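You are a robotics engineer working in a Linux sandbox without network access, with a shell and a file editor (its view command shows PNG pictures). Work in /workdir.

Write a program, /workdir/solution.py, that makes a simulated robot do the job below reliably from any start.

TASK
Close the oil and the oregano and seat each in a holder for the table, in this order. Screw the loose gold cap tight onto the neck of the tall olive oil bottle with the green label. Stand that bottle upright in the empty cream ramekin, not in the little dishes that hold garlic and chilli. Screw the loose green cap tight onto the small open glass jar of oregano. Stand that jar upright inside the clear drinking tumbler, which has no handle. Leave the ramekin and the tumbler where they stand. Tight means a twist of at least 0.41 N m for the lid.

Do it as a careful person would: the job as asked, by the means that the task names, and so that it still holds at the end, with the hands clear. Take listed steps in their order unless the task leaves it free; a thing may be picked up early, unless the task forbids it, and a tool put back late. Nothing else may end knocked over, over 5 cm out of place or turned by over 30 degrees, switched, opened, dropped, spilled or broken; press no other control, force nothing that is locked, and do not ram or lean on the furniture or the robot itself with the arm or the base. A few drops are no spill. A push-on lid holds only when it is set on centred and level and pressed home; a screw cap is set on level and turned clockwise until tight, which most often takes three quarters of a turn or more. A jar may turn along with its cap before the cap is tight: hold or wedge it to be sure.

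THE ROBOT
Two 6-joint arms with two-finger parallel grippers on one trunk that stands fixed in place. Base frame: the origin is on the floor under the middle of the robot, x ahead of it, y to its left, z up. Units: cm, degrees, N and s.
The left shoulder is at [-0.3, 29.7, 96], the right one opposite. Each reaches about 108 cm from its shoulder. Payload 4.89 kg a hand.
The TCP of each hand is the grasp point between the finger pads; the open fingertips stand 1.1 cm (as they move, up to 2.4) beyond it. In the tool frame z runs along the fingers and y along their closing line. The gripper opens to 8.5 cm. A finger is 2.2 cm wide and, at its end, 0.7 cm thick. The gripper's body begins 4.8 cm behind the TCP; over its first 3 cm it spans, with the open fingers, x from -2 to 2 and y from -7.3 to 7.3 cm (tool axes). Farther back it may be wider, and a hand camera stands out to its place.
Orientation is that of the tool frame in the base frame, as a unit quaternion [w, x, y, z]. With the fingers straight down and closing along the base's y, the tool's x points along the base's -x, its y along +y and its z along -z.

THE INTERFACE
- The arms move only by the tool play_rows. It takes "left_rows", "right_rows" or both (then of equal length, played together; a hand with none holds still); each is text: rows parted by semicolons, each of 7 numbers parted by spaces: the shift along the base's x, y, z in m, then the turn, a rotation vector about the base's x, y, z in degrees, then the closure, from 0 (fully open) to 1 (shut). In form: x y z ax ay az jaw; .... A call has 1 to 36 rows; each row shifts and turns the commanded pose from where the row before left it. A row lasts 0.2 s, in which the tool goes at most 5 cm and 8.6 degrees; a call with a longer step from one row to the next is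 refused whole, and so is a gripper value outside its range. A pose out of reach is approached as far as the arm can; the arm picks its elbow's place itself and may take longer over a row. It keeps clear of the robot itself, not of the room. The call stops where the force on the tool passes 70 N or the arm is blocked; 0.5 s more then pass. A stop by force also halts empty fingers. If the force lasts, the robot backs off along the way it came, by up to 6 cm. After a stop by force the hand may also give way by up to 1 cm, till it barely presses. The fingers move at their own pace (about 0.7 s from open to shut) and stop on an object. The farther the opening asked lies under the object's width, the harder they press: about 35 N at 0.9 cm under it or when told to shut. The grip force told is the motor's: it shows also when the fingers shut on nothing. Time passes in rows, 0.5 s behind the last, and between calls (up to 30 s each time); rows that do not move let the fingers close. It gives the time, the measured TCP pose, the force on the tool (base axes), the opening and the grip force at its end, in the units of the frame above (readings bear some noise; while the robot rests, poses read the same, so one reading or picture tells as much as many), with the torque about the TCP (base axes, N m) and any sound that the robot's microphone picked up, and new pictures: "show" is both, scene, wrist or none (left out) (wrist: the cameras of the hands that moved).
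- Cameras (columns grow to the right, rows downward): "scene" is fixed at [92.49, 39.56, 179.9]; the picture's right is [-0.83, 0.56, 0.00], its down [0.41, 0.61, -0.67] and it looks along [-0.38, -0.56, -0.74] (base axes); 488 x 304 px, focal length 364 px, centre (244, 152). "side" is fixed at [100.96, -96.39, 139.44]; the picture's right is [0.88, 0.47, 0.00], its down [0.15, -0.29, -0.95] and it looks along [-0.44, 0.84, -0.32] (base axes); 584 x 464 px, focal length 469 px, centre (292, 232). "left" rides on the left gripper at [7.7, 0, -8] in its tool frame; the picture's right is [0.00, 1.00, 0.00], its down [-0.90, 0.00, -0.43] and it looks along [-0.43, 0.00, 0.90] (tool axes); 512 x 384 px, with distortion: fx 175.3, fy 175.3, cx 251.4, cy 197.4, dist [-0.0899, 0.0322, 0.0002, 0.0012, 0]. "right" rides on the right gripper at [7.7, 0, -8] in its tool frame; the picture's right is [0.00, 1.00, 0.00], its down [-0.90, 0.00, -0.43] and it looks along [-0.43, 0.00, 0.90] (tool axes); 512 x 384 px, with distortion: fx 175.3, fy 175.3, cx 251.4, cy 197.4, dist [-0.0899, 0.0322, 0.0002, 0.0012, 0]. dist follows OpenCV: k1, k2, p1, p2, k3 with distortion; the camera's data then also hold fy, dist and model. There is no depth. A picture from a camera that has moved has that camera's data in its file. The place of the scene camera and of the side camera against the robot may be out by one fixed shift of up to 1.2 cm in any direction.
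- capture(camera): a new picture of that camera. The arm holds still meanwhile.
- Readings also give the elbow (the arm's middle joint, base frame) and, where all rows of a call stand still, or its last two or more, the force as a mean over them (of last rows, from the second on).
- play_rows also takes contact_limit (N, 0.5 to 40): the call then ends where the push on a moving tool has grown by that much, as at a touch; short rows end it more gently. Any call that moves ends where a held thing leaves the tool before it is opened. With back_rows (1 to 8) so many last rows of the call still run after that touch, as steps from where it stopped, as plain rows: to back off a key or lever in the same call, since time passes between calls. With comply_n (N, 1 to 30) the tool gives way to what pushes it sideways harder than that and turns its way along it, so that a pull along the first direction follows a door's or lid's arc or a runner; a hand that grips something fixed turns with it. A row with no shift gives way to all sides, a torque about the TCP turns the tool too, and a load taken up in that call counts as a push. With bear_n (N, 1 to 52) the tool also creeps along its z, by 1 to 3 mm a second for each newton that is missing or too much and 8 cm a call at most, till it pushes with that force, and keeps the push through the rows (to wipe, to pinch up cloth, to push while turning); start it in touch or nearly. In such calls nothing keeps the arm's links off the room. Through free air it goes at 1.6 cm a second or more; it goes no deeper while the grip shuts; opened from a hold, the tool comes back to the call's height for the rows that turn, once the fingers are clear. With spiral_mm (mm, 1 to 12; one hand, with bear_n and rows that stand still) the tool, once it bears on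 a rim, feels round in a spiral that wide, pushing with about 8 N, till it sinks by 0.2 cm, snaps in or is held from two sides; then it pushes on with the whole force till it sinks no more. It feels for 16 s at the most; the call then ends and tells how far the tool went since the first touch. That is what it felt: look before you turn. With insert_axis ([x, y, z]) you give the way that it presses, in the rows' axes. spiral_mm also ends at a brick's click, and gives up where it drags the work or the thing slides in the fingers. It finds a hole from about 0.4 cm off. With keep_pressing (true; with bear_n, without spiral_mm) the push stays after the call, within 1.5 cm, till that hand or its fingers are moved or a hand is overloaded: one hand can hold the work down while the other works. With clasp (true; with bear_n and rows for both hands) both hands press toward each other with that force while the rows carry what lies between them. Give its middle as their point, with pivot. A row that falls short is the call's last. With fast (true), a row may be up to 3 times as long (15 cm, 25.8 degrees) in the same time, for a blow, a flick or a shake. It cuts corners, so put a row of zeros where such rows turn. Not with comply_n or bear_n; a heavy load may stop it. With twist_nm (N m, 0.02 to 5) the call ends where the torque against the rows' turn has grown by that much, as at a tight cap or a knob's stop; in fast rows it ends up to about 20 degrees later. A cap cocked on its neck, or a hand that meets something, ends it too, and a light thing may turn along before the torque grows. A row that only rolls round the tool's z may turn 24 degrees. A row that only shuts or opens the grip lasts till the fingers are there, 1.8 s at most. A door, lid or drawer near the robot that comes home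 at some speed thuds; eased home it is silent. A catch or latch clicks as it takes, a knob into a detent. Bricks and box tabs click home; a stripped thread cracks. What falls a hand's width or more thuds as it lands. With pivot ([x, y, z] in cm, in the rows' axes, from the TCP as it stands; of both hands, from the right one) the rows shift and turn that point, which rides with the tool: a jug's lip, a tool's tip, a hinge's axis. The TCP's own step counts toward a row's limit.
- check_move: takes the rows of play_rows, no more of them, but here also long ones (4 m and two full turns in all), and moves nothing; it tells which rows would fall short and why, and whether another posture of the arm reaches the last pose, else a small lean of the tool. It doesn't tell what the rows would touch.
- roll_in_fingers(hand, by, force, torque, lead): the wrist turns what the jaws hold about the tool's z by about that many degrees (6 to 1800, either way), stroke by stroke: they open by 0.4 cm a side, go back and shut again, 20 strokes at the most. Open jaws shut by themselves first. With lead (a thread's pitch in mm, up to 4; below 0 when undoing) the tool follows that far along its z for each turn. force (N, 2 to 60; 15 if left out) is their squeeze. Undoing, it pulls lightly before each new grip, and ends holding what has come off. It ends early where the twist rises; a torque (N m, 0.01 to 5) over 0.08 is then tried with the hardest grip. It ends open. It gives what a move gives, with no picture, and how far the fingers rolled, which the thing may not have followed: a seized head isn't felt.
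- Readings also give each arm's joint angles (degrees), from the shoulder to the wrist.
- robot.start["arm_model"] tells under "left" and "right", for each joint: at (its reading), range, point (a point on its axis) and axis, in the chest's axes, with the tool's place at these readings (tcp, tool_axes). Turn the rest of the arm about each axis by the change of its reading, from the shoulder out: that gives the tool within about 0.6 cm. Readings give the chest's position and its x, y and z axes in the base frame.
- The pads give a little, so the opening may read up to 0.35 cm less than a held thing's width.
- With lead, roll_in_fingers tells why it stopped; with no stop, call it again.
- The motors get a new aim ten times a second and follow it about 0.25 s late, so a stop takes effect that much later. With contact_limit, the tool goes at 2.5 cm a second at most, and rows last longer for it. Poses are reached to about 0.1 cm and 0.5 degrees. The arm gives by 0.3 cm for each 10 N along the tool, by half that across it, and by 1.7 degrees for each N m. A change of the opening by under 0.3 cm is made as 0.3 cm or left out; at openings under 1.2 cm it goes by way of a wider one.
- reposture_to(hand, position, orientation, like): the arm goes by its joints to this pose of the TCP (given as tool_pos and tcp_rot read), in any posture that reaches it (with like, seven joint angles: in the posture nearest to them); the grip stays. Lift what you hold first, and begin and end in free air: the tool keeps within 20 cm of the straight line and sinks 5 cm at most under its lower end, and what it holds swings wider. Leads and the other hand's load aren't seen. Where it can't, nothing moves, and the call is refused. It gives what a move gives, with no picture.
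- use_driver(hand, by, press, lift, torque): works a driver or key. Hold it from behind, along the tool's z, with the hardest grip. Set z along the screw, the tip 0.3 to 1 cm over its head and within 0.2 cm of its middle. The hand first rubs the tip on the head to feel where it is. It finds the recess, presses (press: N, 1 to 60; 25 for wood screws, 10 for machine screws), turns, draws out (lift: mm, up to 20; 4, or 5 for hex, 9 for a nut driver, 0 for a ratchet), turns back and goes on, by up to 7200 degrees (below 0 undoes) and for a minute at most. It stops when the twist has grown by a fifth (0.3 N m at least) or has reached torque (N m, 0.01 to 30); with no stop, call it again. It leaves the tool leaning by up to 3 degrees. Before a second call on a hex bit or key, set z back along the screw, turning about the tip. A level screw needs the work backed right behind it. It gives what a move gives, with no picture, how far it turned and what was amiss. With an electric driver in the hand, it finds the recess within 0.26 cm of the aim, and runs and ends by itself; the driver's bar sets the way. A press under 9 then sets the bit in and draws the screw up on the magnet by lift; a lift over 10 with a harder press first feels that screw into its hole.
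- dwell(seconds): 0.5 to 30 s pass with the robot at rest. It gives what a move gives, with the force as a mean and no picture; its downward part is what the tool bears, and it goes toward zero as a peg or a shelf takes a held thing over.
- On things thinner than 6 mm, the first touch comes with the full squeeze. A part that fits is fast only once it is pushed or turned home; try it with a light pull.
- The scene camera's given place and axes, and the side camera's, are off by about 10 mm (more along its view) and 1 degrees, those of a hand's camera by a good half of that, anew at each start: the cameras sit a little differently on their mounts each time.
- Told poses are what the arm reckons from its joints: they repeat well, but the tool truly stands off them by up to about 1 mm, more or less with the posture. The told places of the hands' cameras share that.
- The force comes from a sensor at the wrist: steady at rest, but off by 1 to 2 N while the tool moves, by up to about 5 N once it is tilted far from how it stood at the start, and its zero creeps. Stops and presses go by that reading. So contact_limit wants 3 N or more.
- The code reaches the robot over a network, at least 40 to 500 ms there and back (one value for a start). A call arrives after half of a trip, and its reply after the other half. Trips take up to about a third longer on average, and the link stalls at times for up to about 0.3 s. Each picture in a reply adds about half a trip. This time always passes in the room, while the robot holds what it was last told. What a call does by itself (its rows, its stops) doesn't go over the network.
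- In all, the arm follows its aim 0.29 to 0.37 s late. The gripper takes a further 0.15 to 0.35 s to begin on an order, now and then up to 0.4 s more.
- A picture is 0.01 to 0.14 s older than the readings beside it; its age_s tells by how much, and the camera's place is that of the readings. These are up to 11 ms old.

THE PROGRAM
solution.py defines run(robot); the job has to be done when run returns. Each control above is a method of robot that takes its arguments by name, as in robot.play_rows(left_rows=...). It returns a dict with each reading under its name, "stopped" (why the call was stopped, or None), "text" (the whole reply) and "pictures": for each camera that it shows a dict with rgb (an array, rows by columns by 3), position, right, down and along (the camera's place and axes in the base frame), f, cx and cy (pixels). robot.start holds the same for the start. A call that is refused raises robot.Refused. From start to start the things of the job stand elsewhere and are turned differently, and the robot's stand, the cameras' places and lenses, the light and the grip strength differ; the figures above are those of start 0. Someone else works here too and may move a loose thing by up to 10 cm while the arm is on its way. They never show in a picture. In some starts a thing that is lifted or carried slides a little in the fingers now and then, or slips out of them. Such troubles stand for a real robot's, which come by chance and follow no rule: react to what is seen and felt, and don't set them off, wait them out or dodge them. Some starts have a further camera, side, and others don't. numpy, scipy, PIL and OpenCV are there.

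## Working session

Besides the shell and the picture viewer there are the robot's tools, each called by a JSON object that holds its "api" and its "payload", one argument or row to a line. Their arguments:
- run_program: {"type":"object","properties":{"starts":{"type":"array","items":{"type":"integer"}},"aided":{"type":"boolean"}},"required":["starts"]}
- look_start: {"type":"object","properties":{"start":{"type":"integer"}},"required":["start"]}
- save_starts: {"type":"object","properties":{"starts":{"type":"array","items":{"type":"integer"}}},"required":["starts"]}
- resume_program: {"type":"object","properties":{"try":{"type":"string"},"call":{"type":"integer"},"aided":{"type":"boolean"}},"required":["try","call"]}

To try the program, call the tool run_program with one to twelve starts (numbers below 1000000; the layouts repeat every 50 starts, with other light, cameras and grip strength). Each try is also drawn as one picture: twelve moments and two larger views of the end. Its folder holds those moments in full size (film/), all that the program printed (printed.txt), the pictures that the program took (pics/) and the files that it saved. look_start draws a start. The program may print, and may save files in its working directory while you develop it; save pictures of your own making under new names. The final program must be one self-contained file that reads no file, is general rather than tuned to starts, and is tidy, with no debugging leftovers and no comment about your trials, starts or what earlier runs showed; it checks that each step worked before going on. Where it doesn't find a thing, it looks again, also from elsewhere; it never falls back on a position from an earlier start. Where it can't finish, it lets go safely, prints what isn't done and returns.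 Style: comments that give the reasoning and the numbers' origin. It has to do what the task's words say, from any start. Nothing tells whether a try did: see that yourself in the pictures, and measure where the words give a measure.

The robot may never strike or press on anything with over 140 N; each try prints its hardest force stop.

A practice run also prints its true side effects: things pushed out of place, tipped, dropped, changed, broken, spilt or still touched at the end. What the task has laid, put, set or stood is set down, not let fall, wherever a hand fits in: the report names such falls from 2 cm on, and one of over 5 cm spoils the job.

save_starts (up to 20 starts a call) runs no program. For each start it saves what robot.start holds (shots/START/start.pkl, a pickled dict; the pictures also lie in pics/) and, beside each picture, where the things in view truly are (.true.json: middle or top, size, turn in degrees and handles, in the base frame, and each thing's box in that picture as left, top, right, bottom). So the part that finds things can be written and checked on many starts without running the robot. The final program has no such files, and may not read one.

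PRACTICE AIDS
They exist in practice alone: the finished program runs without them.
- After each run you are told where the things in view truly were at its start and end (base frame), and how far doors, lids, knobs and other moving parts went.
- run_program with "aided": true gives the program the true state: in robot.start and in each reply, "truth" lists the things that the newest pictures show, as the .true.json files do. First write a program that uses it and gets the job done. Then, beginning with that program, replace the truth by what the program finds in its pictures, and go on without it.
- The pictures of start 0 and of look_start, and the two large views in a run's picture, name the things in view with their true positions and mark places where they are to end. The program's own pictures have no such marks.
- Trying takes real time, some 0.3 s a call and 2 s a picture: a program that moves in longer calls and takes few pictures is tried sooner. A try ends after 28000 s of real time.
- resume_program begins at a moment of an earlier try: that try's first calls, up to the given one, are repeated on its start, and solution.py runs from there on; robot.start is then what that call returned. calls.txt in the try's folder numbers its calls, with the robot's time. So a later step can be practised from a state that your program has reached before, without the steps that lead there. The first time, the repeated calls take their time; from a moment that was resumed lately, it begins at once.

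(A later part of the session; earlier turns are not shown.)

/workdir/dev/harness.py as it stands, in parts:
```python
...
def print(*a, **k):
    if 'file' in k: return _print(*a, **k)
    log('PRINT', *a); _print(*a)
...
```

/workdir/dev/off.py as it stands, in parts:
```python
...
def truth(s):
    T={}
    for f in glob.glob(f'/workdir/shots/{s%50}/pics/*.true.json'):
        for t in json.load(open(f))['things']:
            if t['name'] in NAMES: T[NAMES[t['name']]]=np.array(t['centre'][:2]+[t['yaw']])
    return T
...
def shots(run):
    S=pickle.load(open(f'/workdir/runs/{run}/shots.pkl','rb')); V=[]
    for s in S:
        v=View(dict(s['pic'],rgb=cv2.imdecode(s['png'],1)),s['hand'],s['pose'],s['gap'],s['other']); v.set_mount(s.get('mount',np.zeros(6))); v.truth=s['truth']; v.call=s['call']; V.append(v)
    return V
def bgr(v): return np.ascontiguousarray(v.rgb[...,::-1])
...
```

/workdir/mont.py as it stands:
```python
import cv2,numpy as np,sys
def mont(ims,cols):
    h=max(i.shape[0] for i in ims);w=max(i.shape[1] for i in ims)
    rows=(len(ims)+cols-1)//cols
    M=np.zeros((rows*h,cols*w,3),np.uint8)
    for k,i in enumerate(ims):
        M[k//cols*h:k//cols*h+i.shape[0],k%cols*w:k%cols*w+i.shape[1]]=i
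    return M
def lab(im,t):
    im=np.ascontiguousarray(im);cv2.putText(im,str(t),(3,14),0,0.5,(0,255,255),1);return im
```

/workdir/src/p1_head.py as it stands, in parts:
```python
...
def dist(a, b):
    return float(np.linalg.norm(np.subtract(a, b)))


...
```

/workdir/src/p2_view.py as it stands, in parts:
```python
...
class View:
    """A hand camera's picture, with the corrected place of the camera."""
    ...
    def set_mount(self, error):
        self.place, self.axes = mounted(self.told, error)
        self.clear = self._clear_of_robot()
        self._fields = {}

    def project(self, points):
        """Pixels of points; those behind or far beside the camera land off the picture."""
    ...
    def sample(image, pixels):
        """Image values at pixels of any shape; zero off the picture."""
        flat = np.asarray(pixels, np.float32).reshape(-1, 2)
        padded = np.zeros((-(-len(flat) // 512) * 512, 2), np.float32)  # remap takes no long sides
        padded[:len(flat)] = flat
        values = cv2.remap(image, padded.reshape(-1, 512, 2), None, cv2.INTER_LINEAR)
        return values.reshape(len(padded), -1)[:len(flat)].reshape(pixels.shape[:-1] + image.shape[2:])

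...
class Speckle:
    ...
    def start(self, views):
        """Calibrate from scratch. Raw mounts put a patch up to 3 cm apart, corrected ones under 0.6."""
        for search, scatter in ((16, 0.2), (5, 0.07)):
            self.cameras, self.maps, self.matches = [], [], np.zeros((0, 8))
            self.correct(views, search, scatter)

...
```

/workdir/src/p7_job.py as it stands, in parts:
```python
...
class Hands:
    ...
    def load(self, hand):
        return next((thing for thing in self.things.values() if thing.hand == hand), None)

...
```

```bash
cd /workdir && cat dev/off.py dev/fake.py dev/t6.py plan_all.sh; cat runs/016_start14/printed.txt
```

```text
import sys,pickle,glob,json,time,os
sys.path.insert(0,'/workdir')
from mont import *
for f in sorted(glob.glob('/workdir/src/p*.py')): exec(compile(open(f).read(),f,'exec'))
np.set_printoptions(precision=2,suppress=True,linewidth=170)
RUNS=sorted(glob.glob('/workdir/runs/00[89]_start*'),key=lambda r:int(r.split('start')[1]))
NAMES={'olive oil bottle':'bottle','ramekin':'ramekin','spice jar':'jar','tumbler':'tumbler'}
def truth(s):
    T={}
    for f in glob.glob(f'/workdir/shots/{s%50}/pics/*.true.json'):
        for t in json.load(open(f))['things']:
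            if t['name'] in NAMES: T[NAMES[t['name']]]=np.array(t['centre'][:2]+[t['yaw']])
    return T
def load(run):
    S=[s for s in pickle.load(open(run+'/shots.pkl','rb')) if s['cam'] in (LEFT,RIGHT)]
    V=[View(s,s['cam'],(s['p'],s['R']),s['gap'],np.zeros((0,4))) for s in S]
    if os.path.exists(run+'/mount.pkl'):
        err=pickle.load(open(run+'/mount.pkl','rb'))
        for v in V: v.set_mount(err[v.hand])
    for v,s in zip(V,S): v.truth=s['truth']
    return V
def shots(run):
    S=pickle.load(open(f'/workdir/runs/{run}/shots.pkl','rb')); V=[]
    for s in S:
        v=View(dict(s['pic'],rgb=cv2.imdecode(s['png'],1)),s['hand'],s['pose'],s['gap'],s['other']); v.set_mount(s.get('mount',np.zeros(6))); v.truth=s['truth']; v.call=s['call']; V.append(v)
    return V
def bgr(v): return np.ascontiguousarray(v.rgb[...,::-1])
def overlay(v,shape,pose,zoom=4,size=100,centre=None,gain=1.0):
    pts,_=shape.outline(((v.place-pose[0])@pose[1])[None]); px=v.project(pts[0]@pose[1].T+pose[0])
    c=(px.min(0)+px.max(0))/2 if centre is None else np.array(centre,float)
    M=np.array([[zoom,0,(size/2-c[0])*zoom],[0,zoom,(size/2-c[1])*zoom]])
    im=cv2.warpAffine((255*(bgr(v)/255.)**gain).astype(np.uint8),M,(int(size*zoom),int(size*zoom)),flags=cv2.INTER_CUBIC)
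    for p in px@M[:,:2].T+M[:,2]: cv2.circle(im,tuple(np.round(p*16).astype(int)),24,(255,0,255),-1,16,4)
    return im
def tpose(v,name,h=None):
    t=v.truth[name]; return np.array(t['centre'][:2]+[t['foot_top_z'][0]]), turn(UP*t['yaw'])
exec(open('/workdir/dev/off.py').read())
ST=pickle.load(open('/workdir/shots/0/start.pkl','rb'))
class FakeRobot:
    class Refused(Exception): pass
    start=ST
def offsets():
    O={}
    for s in range(40):
        if os.path.exists(f'/workdir/v/off{s}.pkl'): O[s]=pickle.load(open(f'/workdir/v/off{s}.pkl','rb'))
    return O
def layout(s,off=None):
    T=truth(s); off=offsets()[s] if off is None else off
    L={n:(above(T[n],0),turn(UP*T[n][2]) if n=='bottle' else np.eye(3)) for n in T}
    L['gold cap']=(above(off+[63,0],0),np.eye(3)); L['green cap']=(above(off+[65,-15],0),np.eye(3))
    return L,55+off[0],[above(off+[89.5,-45],0),above(off+[88.5,-33],0)]
class Sim:
    """kinematic stand-in: poses follow the rows; fingers stop on known widths"""
    class Refused(Exception): pass
    def __init__(s):
        s.start=dict(ST); s.arms={h:Arm(ST,h) for h in (LEFT,RIGHT)}; s.q={h:s.arms[h].zero.copy() for h in s.arms}
        s.pose={h:s.arms[h].chain(s.q[h])[0] for h in s.arms}; s.gap={LEFT:8.5,RIGHT:8.5}; s.t=0;s.n=0;s.pics=0;s.job=None;s.start.update(s.rep())
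    def rep(s,stopped=None,**k):
        r={'stopped':stopped,**k}; s.n+=1
        for h in s.arms:
            x,y,z,w=Rotation.from_matrix(s.pose[h][1]).as_quat()
            r.update({h+'_tool_pos':s.pose[h][0],h+'_tcp_rot':[w,x,y,z],h+'_joint angles':np.insert(s.q[h],2,0),h+'_finger_gap':s.gap[h],h+'_force':[0,0,0],h+'_wrist_torque':[0,0,0],h+'_gripper_force':0})
        return r
    def play_rows(s,contact_limit=None,**k):
        for h in s.arms:
            if h+'_rows' not in k: continue
            rows=np.array([[float(v) for v in r.split()] for r in k[h+'_rows'].split(';')]); assert len(rows)<=36
            s.t+=.2*len(rows)+.5
            held=[t for t in s.job.things.values() if t.hand==h]
            for r in rows:
                assert np.linalg.norm(r[:3])<=.05 and np.linalg.norm(r[3:6])<=8.6,r
                p=(s.pose[h][0]+100*r[:3],turn(r[3:6])@s.pose[h][1]); q=s.arms[h].solve(p,s.q[h])
                if q is None: return s.rep('out of reach')
                s.pose[h],s.q[h]=p,q; s.gap[h]=8.5*(1-r[6])
                for t in [t for ts in s.job.sets for t in ts]:
                    if t.name not in s.job.things and s.job.things[{'gold cap':'bottle','green cap':'jar'}[t.name]].tight: continue
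                    if t.hand==h: s.gap[h]=max(s.gap[h],t.grip.width)
                    elif t.local:
                        for g in [D[t.name] for D in ((HOLD,HOIST) if t.tight else (HOLD,MOVE)) if t.name in D]:
                            if g.hand==h and dist(t.at(g.height),p[0])<2.5: s.gap[h]=max(s.gap[h],g.width)
                if contact_limit==8: return s.rep('touch')
                if contact_limit==4 and held:
                    f=held[0].pose_with(p)[0]; z=0
                    for t in s.job.things.values():
                        if t is not held[0] and dist(t.foot[:2],f[:2])<.5: z={'ramekin':.8,'tumbler':1.2,'bottle':27.5,'jar':8.9}[t.name]
                    if r[2]<0 and f[2]<COUNTER+z+.15 or r[2]>0: return s.rep('touch')
        return s.rep()
    def reposture_to(s,hand,position,orientation,like):
        s.q[hand]=np.array(like)[Arm.JOINTS]; s.pose[hand]=s.arms[hand].chain(s.q[hand])[0]; return s.rep()
    def roll_in_fingers(s,**k): return s.rep('torque',**{'fingers rolled':260})
def simulate(L,edge,D,verbose=False):
    sim=Sim(); job=Job(sim); sim.job=job; E=job.eyes
    def look(h): sim.pics+=1
    job.rig.capture=look;E.look=look
    def survey():
        E._sweep(); job.planner.edge=edge; job.planner.dishes=D
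        for n,t in job.things.items():
            if t.local is None: t.put(L[n])
    E.survey=survey;E.seek=lambda t,v:0.;E.confirm=lambda t,v,r=0:True;E.sees_round=lambda t,v:True;job.hands.caught=lambda c:True
    Shape.fit=lambda s,views,pose,*a,**k:(1,pose)
    if verbose:
        mv=job.rig.move
        def move(h,*poses,**k): print('   ',h,[(p[0].round(0).tolist(),round(bearing(p[1][:,2] if h==LEFT else -p[1][:,0])),round(slant(-p[1]))) for p in poses]); return mv(h,*poses,**k)
        job.rig.move=move
    sd=job.hands.set_down
    def set_down(t,pl): print(f'[{t.name} {t.foot[:2].round()}>{pl[0][:2].round()}]',end=' '); return sd(t,pl)
    job.hands.set_down=set_down
    job.ATTEMPTS=1; lw=job.hands.lower
    def lower(t,f):
        if t.name.endswith('cap') and f[2]<COUNTER+.1: print(f'(wait {f[:2].round()})',end=' ')
        return lw(t,f)
    job.hands.lower=lower
    job.do(); return sim
exec(open('/workdir/dev/fake.py').read())
for s in ([int(a) for a in sys.argv[1].split(',')] if sys.argv[1][0]!='%' else list(offsets())[int(sys.argv[1][1])::2]):
    t=time.time(); print(s,end=' '); sim=simulate(*layout(s),len(sys.argv)==3); print(f'    calls {sim.n} pics {sim.pics} t {sim.t:.0f} cpu {time.time()-t:.0f};',flush=True)
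#!/bin/bash
cd /workdir
(python dev/t6.py %0 > v/t0.txt 2>&1 &  python dev/t6.py %1 > v/t1.txt 2>&1; wait); cat v/t0.txt v/t1.txt | sed 's/Both are closed and stand in their holders./OK/; s/Not done.*//' | tr -d '\n' | sed 's/cpu [0-9]*;/&\n/g' | cut -c1-300
held 580.0 tcp [ 84.57 -18.29 102.11] gap 3.89 grip 39.5 [84.8, -18.2, 96.4] 0
None 581.0 tcp [ 84.57 -18.32 103.06] gap 3.89 grip 39.2 [84.8, -18.2, 97.4] 0
None 581.9 tcp [ 84.55 -18.3  104.09] gap 3.89 grip 39.6 [84.8, -18.2, 98.4] 0
None 582.8 tcp [ 84.58 -18.32 105.11] gap 3.89 grip 39.4 [84.8, -18.2, 99.4] 0
None 583.7 tcp [ 84.59 -18.31 106.13] gap 3.89 grip 39.9 [84.8, -18.2, 100.5] 0
None 584.7 tcp [ 84.62 -18.3  107.09] gap 3.89 grip 39.1 [84.8, -18.2, 101.4] 0
None 585.6 tcp [ 84.64 -18.31 108.05] gap 3.89 grip 39.6 [84.8, -18.2, 102.4] 0
None 586.5 tcp [ 84.6  -18.3  109.09] gap 3.89 grip 39.6 [84.8, -18.2, 103.4] 0
None 587.5 tcp [ 84.64 -18.32 110.09] gap 3.91 grip 0.3 [84.8, -18.2, 103.2] 1
stopped in row 1 (right hand): the held thing left the tool; 588.0 tcp [ 84.62 -18.31 110.35] gap 2.71 grip 1.4 [82.5, -12.6, 95.5] 61
end 591.5 tcp [ 84.63 -18.31 110.35] gap 0.0 grip 31.6 [67.9, -16.9, 93.6] 90
```

```bash
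cd /workdir && for r in runs/01[2-5]_start*; do echo "== $r"; grep -a "PRINT\|left the tool" $r/log.txt | cut -c1-170 | head -5; done; python - <<'E'
import pickle,numpy as np
S=pickle.load(open('shots/0/start.pkl','rb'))
for h in ('left','right'):
    m=S['arm_model'][h]
    for k in m: print(h,k,m[k])
E
```

```text
== runs/012_start0
 464.2 PRINT Trouble in screwing the green cap onto the jar: the green cap stopped -0.6 cm over its seat at the jar.
 633.5 PRINT Trouble in screwing the green cap onto the jar: the green cap stopped 1.3 cm over its seat at the jar.
 837.5 PRINT Trouble in screwing the green cap onto the jar: the green cap has fallen off.
 907.2 PRINT Trouble in screwing the green cap onto the jar: there is no free way for the right hand.
 966.2 PRINT Trouble in screwing the green cap onto the jar: there is no free way for the right hand.
== runs/012_start1
 470.8 PRINT Both are closed and stand in their holders.
== runs/012_start5
 111.1   call 54 play_rows STOP stopped in row 7 (right hand): the held thing left the tool; the commanded pose is now the measured one
 111.1 PRINT Trouble in screwing the gold cap onto the bottle: the right hand was stopped: stopped in row 7 (right hand): the held thing left the tool; the commanded pose
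 297.6 PRINT Trouble in standing the bottle in the ramekin: the left hand was stopped: stopped in row 1 (left hand): the force on the tool changed by as much as was asked
 443.2 PRINT Trouble in standing the bottle in the ramekin: the bottle is not seen upright in the ramekin.
 520.2 PRINT Trouble in standing the bottle in the ramekin: the ramekin is not where it was seen.
== runs/013_start0
 605.6 PRINT Both are closed and stand in their holders.
== runs/013_start2
  79.7 PRINT Trouble in screwing the gold cap onto the bottle: the gold cap is not where it was seen.
 728.0 PRINT Both are closed and stand in their holders.
== runs/013_start3
  61.8 PRINT Trouble in screwing the gold cap onto the bottle: the jar is not where it was seen.
 329.7 PRINT Trouble in standing the bottle in the ramekin: the left hand was stopped: stopped in row 2 (left hand): the force on the tool changed by as much as was asked
 728.5 PRINT Both are closed and stand in their holders.
== runs/013_start4
 236.8 PRINT Trouble in standing the bottle in the ramekin: there is no free way for the left hand.
 627.8 PRINT Both are closed and stand in their holders.
== runs/013_start5
 111.8   call 51 play_rows STOP stopped in row 8 (right hand): the held thing left the tool; the commanded pose is now the measured one
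 111.8 PRINT Trouble in screwing the gold cap onto the bottle: the right hand was stopped: stopped in row 8 (right hand): the held thing left the tool; the commanded pose
 361.1 PRINT Trouble in standing the bottle in the ramekin: the bottle stopped on the rim of the ramekin.
 435.8 PRINT Trouble in standing the bottle in the ramekin: the bottle is not where it was seen.
 504.0 PRINT Trouble in standing the bottle in the ramekin: the bottle is not where it was seen.
== runs/013_start6
 600.5 PRINT Both are closed and stand in their holders.
== runs/014_start5
== runs/015_start10
  65.8 PRINT Trouble in screwing the gold cap onto the bottle: the fingers closed to 6.7 cm on the bottle.
 137.5 PRINT Trouble in screwing the gold cap onto the bottle: the left hand was stopped: stopped in row 10 (left hand): the force on the tool changed by as much as was a
 357.5 PRINT Trouble in standing the bottle in the ramekin: the left hand was stopped: stopped in row 1 (left hand): the force on the tool changed by as much as was asked
 702.3 PRINT Both are closed and stand in their holders.
== runs/015_start11
 568.0 PRINT Both are closed and stand in their holders.
== runs/015_start12
 151.1   call 57 play_rows STOP stopped in row 6 (right hand): the held thing left the tool; the commanded pose is now the measured one
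 151.1 PRINT Trouble in screwing the gold cap onto the bottle: the right hand was stopped: stopped in row 6 (right hand): the held thing left the tool; the commanded pose
 231.5 PRINT Trouble in screwing the gold cap onto the bottle: there is no free way for the right hand.
 780.1 PRINT Both are closed and stand in their holders.
== runs/015_start14
  71.3 PRINT Trouble in screwing the gold cap onto the bottle: the fingers closed to 6.7 cm on the bottle.
 582.5   call 225 play_rows STOP stopped in row 12 (right hand): the held thing left the tool; the commanded pose is now the measured one
 582.5 PRINT Trouble in standing the jar in the tumbler: the right hand was stopped: stopped in row 12 (right hand): the held thing left the tool; the commanded pose is n
 672.8 PRINT Trouble in standing the jar in the tumbler: the jar is not found.
 775.8 PRINT Trouble in standing the jar in the tumbler: the jar is not found.
== runs/015_start5
 317.2 PRINT Trouble in screwing the green cap onto the jar: the jar is not where it was seen.
 413.2 PRINT Trouble in screwing the green cap onto the jar: the jar is not where it was seen.
 507.5 PRINT Trouble in screwing the green cap onto the jar: the jar is not where it was seen.
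 601.6 PRINT Trouble in screwing the green cap onto the jar: the jar is not where it was seen.
 696.5 PRINT Trouble in screwing the green cap onto the jar: the jar is not where it was seen.
== runs/015_start7
 254.6 PRINT Trouble in standing the bottle in the ramekin: the left hand was stopped: stopped in row 1 (left hand): the force on the tool changed by as much as was asked
 628.2   call 252 play_rows STOP stopped in row 5 (right hand): the held thing left the tool; the commanded pose is now the measured one
 628.2 PRINT Trouble in standing the jar in the tumbler: the right hand was stopped: stopped in row 5 (right hand): the held thing left the tool; the commanded pose is no
 748.0 PRINT Trouble in standing the jar in the tumbler: the jar is not found.
 869.7 PRINT Trouble in standing the jar in the tumbler: the jar is not found.
== runs/015_start8
 566.3 PRINT Both are closed and stand in their holders.
== runs/015_start9
 493.7 PRINT Both are closed and stand in their holders.
left at [27.28, -4.34, 0.0, 68.46, 64.27, 90.22, 27.24]
left range [[-170.0, 170.0], [-95.0, 112.0], [0.0, 0.0], [2.0, 164.0], [-66.0, 273.0], [-170.0, 170.0], [-175.0, 175.0]]
left point [[6.0, 42.0, 0.0], [-0.32, 29.73, 0.0], [-0.32, 29.73, 0.0], [2.82, 42.85, 42.38], [34.16, 26.69, 59.49], [28.34, 15.4, 59.49], [37.27, 10.84, 49.52]]
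left axis [[0.0, 0.0, -1.0], [0.4583, 0.8888, 0.0], [0.0, 0.0, 0.0], [0.4583, 0.8888, 0.0], [-0.4583, -0.8888, 0.0], [0.8888, -0.4583, 0.0028], [-0.0042, -0.0021, 1.0]]
left slides [False, False, False, False, False, False, False]
left tcp [37.33, 10.87, 35.32]
left tool_axes [[-1.0, 0.0008, -0.0042], [0.0007, 1.0, 0.0021], [0.0042, 0.0021, -1.0]]
right at [17.73, -15.06, 0.0, 76.86, 61.8, 89.98, 17.87]
right range [[-170.0, 170.0], [-95.0, 112.0], [0.0, 0.0], [2.0, 164.0], [-66.0, 273.0], [-170.0, 170.0], [-175.0, 175.0]]
right point [[6.0, -42.0, 0.0], [1.8, -28.86, 0.0], [1.8, -28.86, 0.0], [-4.73, -44.7, 41.04], [28.17, -34.18, 59.57], [24.31, -22.08, 59.57], [33.83, -19.03, 49.57]]
right axis [[0.0, 0.0, 1.0], [-0.3045, 0.9525, 0.0], [0.0, 0.0, 0.0], [-0.3045, 0.9525, 0.0], [0.3045, -0.9525, 0.0], [-0.9525, -0.3045, -0.0001], [0.0, 0.0003, -1.0]]
right slides [False, False, False, False, False, False, False]
right tcp [33.83, -19.03, 35.36]
right tool_axes [[-1.0, 0.0024, 0.0], [0.0024, 1.0, 0.0003], [0.0, 0.0003, -1.0]]grep: runs/014_start5/log.txt: No such file or directory
```

```bash
cd /workdir && grep -a -n -B14 -A3 "PRINT" runs/012_start0/log.txt | cut -c1-200 | sed -n 1,75p; cat mont.py
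```

```text
68- 395.1     confirm green cap [31, 32, 33] score 0.86 True [ 65.03 -15.19  91.4 ] err [ 0.03 -0.19  0.  ] tilt 0.0/0  
69- 407.7     shut_on green cap  [ 65.02 -15.17  91.4 ] err [ 0.02 -0.07  0.  ] tilt 0.0/1 gap 3.93 
70- 415.5     carry green cap  [ 68.93 -20.47  92.3 ] err [ 0.03 -0.17 -0.  ] tilt 0.1/1 gap 3.93 F [-0.4, 0.9, -0.7] T [-0.13, -0.05, -0.01]
71- 417.7   call 134 play_rows STOP stopped in row 6 (right hand): the force on the tool changed by as much as was asked; the commanded pose now l
72- 417.7     lower green cap -0.01999822941569107 [ 68.94 -20.46  91.38] err [ 0.04 -0.16 -0.02] tilt 0.1/1 gap 3.93 F [-0.9, 0.7, 1.0] T [-0.1, -0.13, 0.01]
73- 417.7 > take jar (call 134)
74- 427.6     candidates jar [34, 35] 0.59 0.59 [ 72.6 -11.3] | 0.34 0.34 [ 68.9 -20.2] err [ 0.15 -0.35  0.  ] tilt 0.0/0
75- 431.2     confirm jar [34, 35, 36] score 0.53 True [ 72.49 -11.37  91.4 ] err [ 0.09 -0.37  0.  ] tilt 0.0/0  
76- 445.3     shut_on jar  [ 72.49 -11.35  91.4 ] err [ 0.09 -0.15  0.  ] tilt 0.0/0 gap 4.24 
77- 445.3 > seat green cap jar (call 146)
78- 452.7     carry green cap  [ 72.45 -11.29 105.43] err [ 0.05 -0.09 -0.07] tilt 0.3/1 gap 3.93 F [-0.8, -0.2, -0.4] T [0.04, -0.13, -0.01]
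79- 452.7     aim [37] mouth score 0.32 green cap err [ 0.05 -0.09 -0.07] tilt 0.3/1 jar err [ 0.09 -0.15 -0.  ] tilt 0.1/0
80- 461.1   call 151 play_rows STOP stopped in row 22 (right hand): the force on the tool changed by as much as was asked; the commanded pose now 
81- 461.1     lower green cap -0.5794954930489666 [ 72.45 -11.32  99.72] err [ 0.15 -0.12 -0.58] tilt 0.3/2 gap 3.87 F [-1.0, 1.3, 1.1] T [-0.13, -0.01, 0.01]
82: 464.2 PRINT Trouble in screwing the green cap onto the jar: the green cap stopped -0.6 cm over its seat at the jar.
83- 464.2 > let_go (call 152)
84- 464.2 > set_down green cap (call 152)
85- 468.2     carry green cap  [ 77.84 -17.49  93.31] err [ 0.15 -0.19 -0.59] tilt 0.1/2 gap 3.87 F [0.0, 0.2, -0.3] T [-0.02, 0.0, 0.01]
--
99- 562.6     shut_on green cap  [ 77.38 -17.27  91.4 ] err [ 0.08 -0.27  0.  ] tilt 0.0/0 gap 3.87 
100- 567.1     carry green cap  [ 77.35 -17.24  92.35] err [ 0.16 -0.24 -0.05] tilt 0.1/0 gap 3.87 F [-0.1, 0.2, -0.7] T [-0.02, -0.03, -0.01]
101- 569.5   call 194 play_rows STOP stopped in row 6 (right hand): the force on the tool changed by as much as was asked; the commanded pose now l
102- 569.5     lower green cap -0.010015448381992087 [ 77.35 -17.23  91.39] err [ 0.15 -0.23 -0.01] tilt 0.1/0 gap 3.87 F [-0.6, -0.3, 0.7] T [0.06, -0.09, 0.0]
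103- 569.5 > take jar (call 194)
104- 578.9     candidates jar [53, 54] 0.50 0.50 [ 72.6 -11.5] | 0.31 0.31 [ 76.6 -13.3] err [ 0.06 -0.27  0.  ] tilt 0.0/0
105- 582.4     confirm jar [53, 54, 55] score 0.45 True [ 72.58 -11.55  91.4 ] err [ 0.08 -0.35  0.  ] tilt 0.0/0  
106- 597.5     shut_on jar  [ 72.58 -11.55  91.4 ] err [ 0.08 -0.15  0.  ] tilt 0.0/1 gap 4.24 
107- 597.5 > seat green cap jar (call 207)
108- 604.1     carry green cap  [ 72.58 -11.61 105.29] err [ 0.17 -0.1  -0.51] tilt 0.2/0 gap 3.87 F [-0.8, -0.5, -1.6] T [0.08, -0.13, 0.0]
109- 604.1     aim [56] mouth score 0.66 green cap err [ 0.17 -0.1   0.15] tilt 0.2/0 jar err [ 0.73 -0.47  0.  ] tilt 0.0/1
110- 612.9   call 213 play_rows STOP stopped in row 16 (right hand): the force on the tool changed by as much as was asked; the commanded pose now 
111- 612.9     lower green cap 1.379914805201821 [ 73.23 -11.85 101.68] err [ 0.13 -0.16  0.18] tilt 0.5/0 gap 3.87 F [-0.6, -0.4, 1.2] T [0.05, -0.1, 0.0]
112- 630.8   call 214 play_rows ['the right tool went since the first touch: [0.93, -0.05, 0.0]']
113: 633.5 PRINT Trouble in screwing the green cap onto the jar: the green cap stopped 1.3 cm over its seat at the jar.
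114- 633.5 > let_go (call 215)
115- 633.5 > set_down green cap (call 215)
116- 637.5     carry green cap  [ 77.59 -19.05  93.31] err [ 0.19 -0.15  0.21] tilt 0.1/0 gap 3.87 F [-1.4, 0.0, 0.1] T [-0.01, -0.21, -0.01]
--
138- 767.3 > seat green cap jar (call 271)
139- 774.8     carry green cap  [ 72.6  -11.51 105.36] err [ 0.2  -0.11 -0.54] tilt 0.1/0 gap 3.83 F [-0.8, 0.0, 0.4] T [0.02, -0.13, -0.03]
140- 774.8     aim [75] mouth score 0.74 green cap err [ 0.2  -0.11 -0.54] tilt 0.1/0 jar err [ 0.89 -0.51  0.  ] tilt 0.2/0
141- 782.2   call 276 play_rows STOP stopped in row 17 (right hand): the force on the tool changed by as much as was asked; the commanded pose now 
142- 782.2     lower green cap 0.5299165706698403 [ 73.39 -11.87 100.83] err [ 0.19 -0.17 -0.57] tilt 0.1/0 gap 3.83 F [-1.4, -0.8, 1.4] T [0.12, -0.22, -0.01]
143- 782.2     insert green cap  [ 73.39 -11.87 100.83] err [ 0.19 -0.17 -0.57] tilt 0.1/0 gap 3.83 F [-1.4, -0.8, 1.4] T [0.12, -0.22, -0.01]
144- 784.4 > tighten green cap jar (call 277)
145- 795.6 > roll 720 0.55 (call 282)
146- 809.6   call 283 roll_in_fingers STOP the twist at the wrist rose to the torque asked for
147- 809.6   call 283 roll_in_fingers ['fingers rolled: 12.0', 'strokes: 2']
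148- 809.6     rolled (12.0, True)
149- 809.6 > roll -102.0 0.8250000000000001 (call 283)
150- 834.7   call 284 roll_in_fingers ['fingers rolled: -102.0', 'strokes: 2']
151- 834.7     rolled (102.0, False)
152: 837.5 PRINT Trouble in screwing the green cap onto the jar: the green cap has fallen off.
153- 837.5 > let_go (call 285)
154- 844.7   call 287 play_rows STOP stopped in row 3 (left hand): the force on the tool changed by as much as was asked; the commanded pose now li
155- 844.7     lower jar 0.1057069056278408 [ 72.84 -12.12  91.51] err [ 0.91 -0.43 -0.09] tilt 0.3/17 gap 4.12 F [2.0, -2.9, -0.3] T [-0.07, -0.28, 0.37]
156- 844.7 > release jar (call 287)
157- 855.4 > survey (call 290)
158- 896.4     candidates tumbler survey 0.64 0.64 [ 78.5 -51.7] | 0.28 0.28 [ 85.8 -42.7] err [-0.02 -0.34  0.  ] tilt 0.0/0
159- 896.4     candidates jar survey 0.59 0.59 [ 73.5 -12. ] | 0.31 0.31 [ 72.1 -13.3] err [ 0.1  -0.12  0.  ] tilt 0.0/0
160- 896.4     candidates green cap survey 0.20 0.39 [86.6 61.2] | 0.01 0.27 [86.3 16.6] err [-7.18 90.   -1.1 ] tilt 0.0/90 (old)
161: 907.2 PRINT Trouble in screwing the green cap onto the jar: there is no free way for the right hand.
162- 907.2 > let_go (call 313)
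163- 914.5 > survey (call 314)
164- 955.5     candidates tumbler survey 0.66 0.66 [ 78.5 -51.6] | 0.24 0.24 [ 73.7 -13.9] err [ 0.02 -0.24  0.  ] tilt 0.0/0
165- 955.5     candidates jar survey 0.57 0.57 [ 73.6 -12. ] | 0.28 0.28 [ 71.8 -13.5] err [ 0.24 -0.06  0.  ] tilt 0.0/0
166- 955.5     candidates green cap survey 0.19 0.41 [86.8 61.4] | 0.06 0.32 [ 56.8 -60.4] err [-7.   90.24 -1.1 ] tilt 0.0/90 (old)
167: 966.2 PRINT Trouble in screwing the green cap onto the jar: there is no free way for the right hand.
168- 966.2 > let_go (call 337)
169- 973.4 > survey (call 338)
170-1014.4     candidates tumbler survey 0.60 0.60 [ 78.5 -51.6] | 0.25 0.25 [86.5 36.7] err [ 0.04 -0.22  0.  ] tilt 0.0/0
171-1014.4     candidates jar survey 0.57 0.57 [ 73.5 -12. ] | 0.26 0.26 [57.5 39.8] err [ 0.1  -0.12  0.  ] tilt 0.0/0
172-1014.4     candidates green cap survey 0.20 0.33 [86.3 61.1] | 0.01 0.30 [ 56.7 -60.4] err [-7.54 89.86 -1.1 ] tilt 0.0/90 (old)
173-1028.8     candidates green cap [114, 115] 0.37 0.45 [86.8 62.3] | 0.17 0.36 [86.8 66.4] err [-7.03 91.07 -1.1 ] tilt 0.0/90 (old)
174:1032.9 PRINT Trouble in screwing the green cap onto the jar: there is no free way for the right hand.
import cv2,numpy as np,sys
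def mont(ims,cols):
    h=max(i.shape[0] for i in ims);w=max(i.shape[1] for i in ims)
    rows=(len(ims)+cols-1)//cols
    M=np.zeros((rows*h,cols*w,3),np.uint8)
    for k,i in enumerate(ims):
        M[k//cols*h:k//cols*h+i.shape[0],k%cols*w:k%cols*w+i.shape[1]]=i
    return M
def lab(im,t):
    im=np.ascontiguousarray(im);cv2.putText(im,str(t),(3,14),0,0.5,(0,255,255),1);return im
```

```bash
cd /workdir && cat > dev/u1.py <<'E'
exec(open('/workdir/dev/off.py').read())
def crops(run,name,test,n=12,size=90,zoom=3):
    S=pickle.load(open(f'/workdir/runs/{run}/shots.pkl','rb')); out=[]; last=None
    for s in S:
        if name in s['truth']: last=s['truth'][name]
    print(run,name,last)
    first=min(i for i,s in enumerate(S) if name in s['truth'] and test(s['truth'][name]))
    for i,s in enumerate(S[first-1:first+30]):
        v=View(dict(s['pic'],rgb=cv2.imdecode(s['png'],1)),s['hand'],s['pose'],s['gap'],s['other']); v.set_mount(s.get('mount',np.zeros(6)))
        c=v.project(np.array(last['centre']))
        if 20<c[0]<490 and 20<c[1]<360 and v.sample(v.clear,c[None])[0]>0 and dist(v.place,last['centre'])<60:
            M=np.array([[zoom,0,(size/2-c[0])*zoom],[0,zoom,(size/2-c[1])*zoom]])
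            out.append(lab(cv2.warpAffine(bgr(v),M,(size*zoom,size*zoom),flags=cv2.INTER_CUBIC),f'{first-1+i} {dist(v.place,last["centre"]):.0f}'))
    return out[:n]
ims=crops('015_start14','jar',lambda t:t['tilt']>45,6,70,4)+crops('015_start7','jar',lambda t:t['tilt']>45,6,70,4)+crops('012_start0','green cap',lambda t:t['tilt']>45,6,40,7)+crops('015_start5','green cap',lambda t:t['tilt']>145,6,40,7)
cv2.imwrite('v/a.png',mont(ims,6))
E
python dev/u1.py
```

```text
015_start14 jar {'name': 'spice jar', 'centre': [73.7, -15.0, 93.6], 'size': [4.3, 4.3, 10.0], 'yaw': -158.0, 'tilt': 90, 'foot_top_z': [90.6, 96.5], 'when': 517, 'held': None}
015_start7 jar {'name': 'spice jar', 'centre': [77.2, -6.0, 93.6], 'size': [4.3, 4.3, 10.0], 'yaw': -158.0, 'tilt': 90, 'foot_top_z': [90.5, 96.6], 'when': 544, 'held': None}
012_start0 green cap {'name': 'lid', 'centre': [93.8, -28.8, 93.4], 'size': [3.9, 3.9, 1.8], 'yaw': 175.0, 'tilt': 90, 'foot_top_z': [90.6, 96.1], 'when': 379, 'held': None}
015_start5 green cap {'name': 'lid', 'centre': [75.1, -8.0, 92.3], 'size': [3.9, 3.9, 1.8], 'yaw': 142.0, 'tilt': 0, 'foot_top_z': [91.4, 93.2], 'when': 414, 'held': True}Traceback (most recent call last):
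  File "/workdir/dev/u1.py", line 15, in <module>
    ims=crops('015_start14','jar',lambda t:t['tilt']>45,6,70,4)+crops('015_start7','jar',lambda t:t['tilt']>45,6,70,4)+crops('012_start0','green cap',lambda t:t['tilt']>45,6,40,7)+crops('015_start5','green cap',lambda t:t['tilt']>145,6,40,7)
                                                                                                                                                                                    ~~~~~^^^^^^^^^^^^^^^^^^^^^^^^^^^^^^^^^^^^^^^^^^^^^^^^^^^^^^^^
  File "/workdir/dev/u1.py", line 7, in crops
    first=min(i for i,s in enumerate(S) if name in s['truth'] and test(s['truth'][name]))
ValueError: min() iterable argument is empty
```

```bash
cd /workdir && tail -8 runs/015_start5/log.txt | cut -c1-200; sed -i "s/+crops('015_start5'.*$//" dev/u1.py && python dev/u1.py >/dev/null
```

```text
 913.9 PRINT Not done: screwing the green cap onto the jar; standing the jar in the tumbler
 913.9 cpu 91 calls 446 pics 149
 913.9 truth bottle [72.8, 24.5, 106.6] 0 [92.2, 121.0]
 913.9 truth ramekin [72.8, 24.4, 93.7] 0 [91.4, 96.0]
 913.9 truth jar [77.7, -12.3, 93.6] 90 [90.7, 96.4]
 913.9 truth tumbler [77.0, -33.4, 96.0] 0 [91.4, 100.6]
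 913.9 truth gold cap [72.8, 24.5, 120.4] 0 [119.4, 121.4]
 913.9 truth green cap [65.8, -22.7, 92.3] 180 [91.4, 93.2]
```

View /workdir/v/a.png

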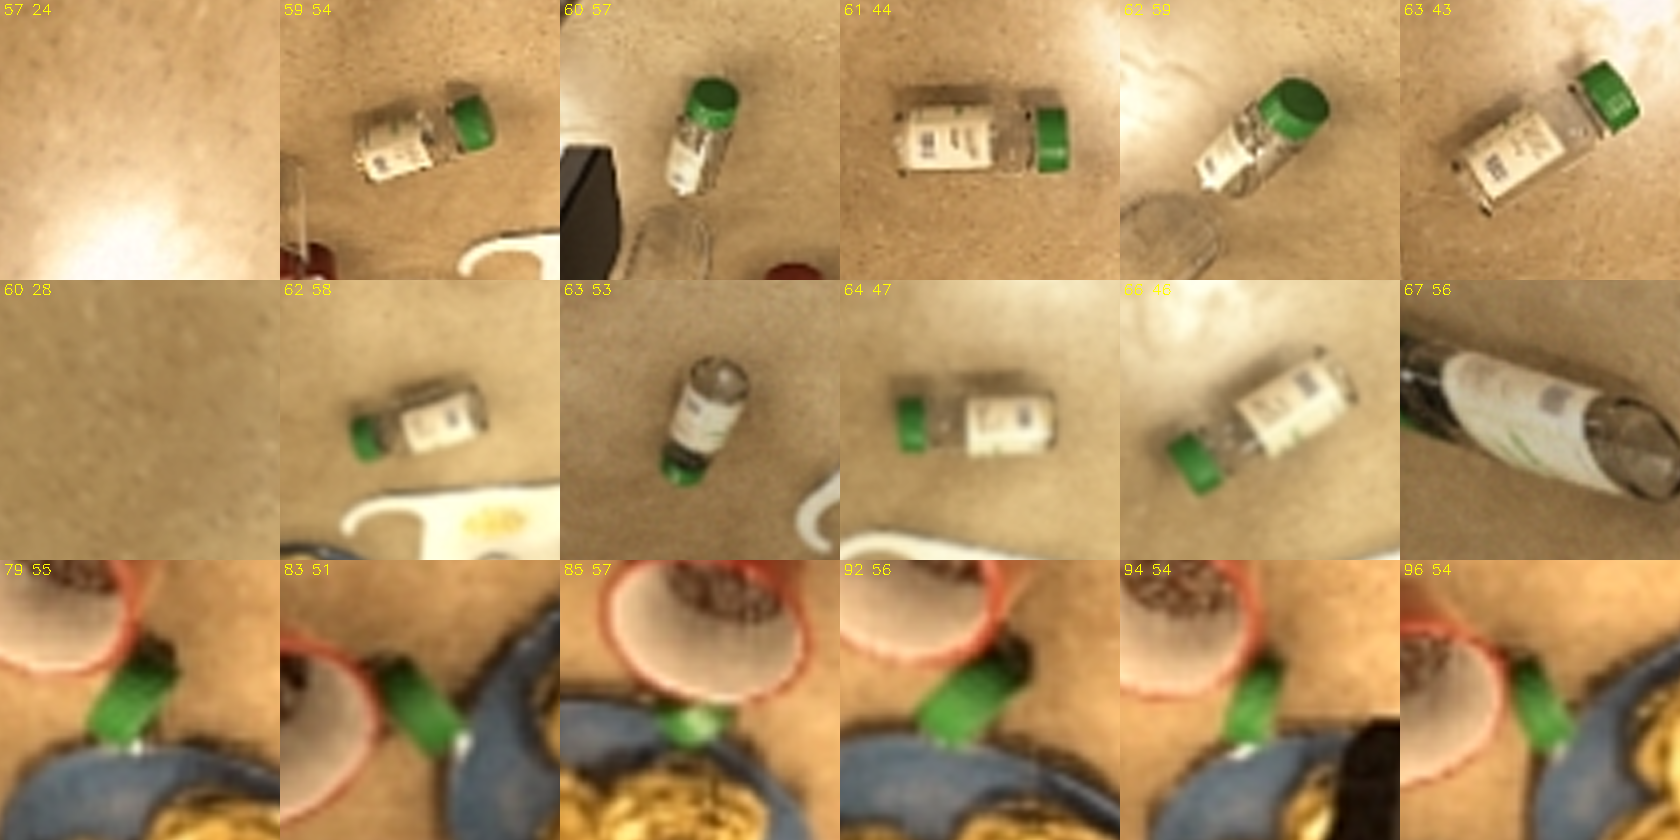

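```bash
cd /workdir && cat > dev/u2.py <<'E'
exec(open('/workdir/dev/off.py').read())
for r in sorted(glob.glob('runs/01[235]_start*')):
    s=int(r.split('start')[1]); T=truth(s); S=pickle.load(open(r+'/shots.pkl','rb')); out=[]
    for n in T:
        for i,x in enumerate(S):
            if n in x['truth']: out.append(f"{n}@{i} {dist(T[n][:2],x['truth'][n]['centre'][:2]):.1f}"); break
    print(r,out)
E
python dev/u2.py; grep -a -h "!! moved" runs/01[235]*/log.txt | cut -c1-160
```

```text
runs/012_start0 ['bottle@0 0.0', 'ramekin@0 0.0', 'jar@0 0.0', 'tumbler@0 0.0']
runs/012_start1 ['bottle@0 0.0', 'ramekin@0 0.0', 'jar@0 0.0', 'tumbler@0 0.0']
runs/012_start5 ['bottle@0 0.0', 'ramekin@0 0.0', 'jar@0 0.0', 'tumbler@0 0.0']
runs/013_start0 ['bottle@0 0.0', 'ramekin@0 0.0', 'jar@0 0.0', 'tumbler@0 0.0']
runs/013_start2 ['bottle@0 0.0', 'ramekin@0 0.0', 'jar@0 0.0', 'tumbler@0 0.0']
runs/013_start3 ['bottle@0 0.0', 'ramekin@0 0.0', 'jar@0 0.0', 'tumbler@0 0.0']
runs/013_start4 ['bottle@0 0.0', 'ramekin@0 0.0', 'jar@0 0.0', 'tumbler@0 0.0']
runs/013_start5 ['bottle@0 0.0', 'ramekin@0 0.0', 'jar@0 0.0', 'tumbler@0 0.0']
runs/013_start6 ['bottle@0 0.0', 'ramekin@0 0.0', 'jar@0 0.0', 'tumbler@0 0.0']
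runs/015_start10 ['bottle@0 0.0', 'ramekin@0 0.0', 'jar@0 0.0', 'tumbler@0 0.0']
runs/015_start11 ['bottle@0 0.0', 'ramekin@0 0.0', 'jar@0 0.0', 'tumbler@0 0.0']
runs/015_start12 ['bottle@0 0.0', 'ramekin@0 0.0', 'jar@0 0.0', 'tumbler@0 0.0']
runs/015_start14 ['bottle@0 0.0', 'ramekin@0 0.0', 'jar@0 0.0', 'tumbler@0 0.0']
runs/015_start5 ['bottle@0 0.0', 'ramekin@0 0.0', 'jar@0 0.0', 'tumbler@0 0.0']
runs/015_start7 ['bottle@0 0.0', 'ramekin@0 0.0', 'jar@0 0.0', 'tumbler@0 0.0']
runs/015_start8 ['bottle@0 0.0', 'ramekin@0 0.0', 'jar@0 0.0', 'tumbler@0 0.0']
runs/015_start9 ['bottle@0 0.0', 'ramekin@0 0.0', 'jar@0 0.0', 'tumbler@0 0.0']
 289.8   !! moved gold cap [75.6, -21.9, 120.5] -> [61.7, 0.7, 120.5] tilt 0 calls 89 90
 336.9   !! moved gold cap [61.7, 0.5, 119.6] -> [61.7, 0.6, 126.0] tilt 0 calls 109 110
 339.5   !! moved gold cap [61.7, 0.6, 126.0] -> [64.4, 12.5, 126.1] tilt 0 calls 110 111
 342.6   !! moved gold cap [64.4, 12.5, 126.1] -> [64.5, 12.5, 123.7] tilt 0 calls 111 112
 362.8   !! moved gold cap [64.5, 12.5, 123.7] -> [65.1, 12.3, 120.4] tilt 1 calls 112 113
 225.8   !! moved gold cap [73.7, -17.5, 120.4] -> [60.1, 15.5, 120.5] tilt 0 calls 82 83
 260.2   !! moved gold cap [60.2, 15.5, 119.6] -> [60.3, 15.5, 126.1] tilt 0 calls 101 102
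 262.4   !! moved gold cap [60.3, 15.5, 126.1] -> [70.0, 23.2, 126.0] tilt 0 calls 102 103
 267.3   !! moved gold cap [70.0, 23.2, 126.0] -> [70.0, 23.2, 120.4] tilt 0 calls 103 104
 445.3   !! moved green cap [65.1, -22.0, 100.9] -> [65.1, -22.0, 112.0] tilt 0 calls 176 177
 447.7   !! moved green cap [65.1, -22.0, 112.0] -> [71.8, -34.4, 111.9] tilt 0 calls 177 178
 457.2   !! moved green cap [71.5, -34.6, 111.9] -> [71.5, -34.6, 102.1] tilt 0 calls 180 181
 385.4   !! moved gold cap [70.9, -12.7, 120.4] -> [69.4, 12.5, 120.5] tilt 0 calls 165 166
 422.3   !! moved gold cap [69.5, 12.4, 119.6] -> [69.5, 12.4, 126.0] tilt 0 calls 186 187
 424.4   !! moved gold cap [69.5, 12.4, 126.0] -> [72.8, 24.5, 125.7] tilt 0 calls 187 188
 426.7   !! moved gold cap [72.8, 24.5, 125.7] -> [72.8, 24.5, 123.8] tilt 0 calls 188 189
 433.7   !! moved gold cap [72.8, 24.5, 123.8] -> [72.9, 24.3, 120.4] tilt 0 calls 189 190
 371.1   !! moved bottle [59.7, 23.8, 105.9] -> [50.4, 23.9, 106.4] tilt 4 calls 154 155
 373.4   !! moved bottle [50.4, 23.9, 106.4] -> [741.1, -62.7, -5997.2] tilt 79 calls 155 156
 900.7   !! moved green cap [70.7, -21.8, 97.0] -> [66.9, -22.1, 92.3] tilt 180 calls 440 441
 909.2   !! moved jar [72.8, -23.1, 96.2] -> [76.3, -14.1, 93.6] tilt 90 calls 444 445
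 909.2   !! moved green cap [66.9, -22.1, 92.3] -> [65.8, -22.7, 92.3] tilt 180 calls 444 445
 913.9   !! moved jar [76.3, -14.1, 93.6] -> [77.7, -12.3, 93.6] tilt 90 calls 445 446
```

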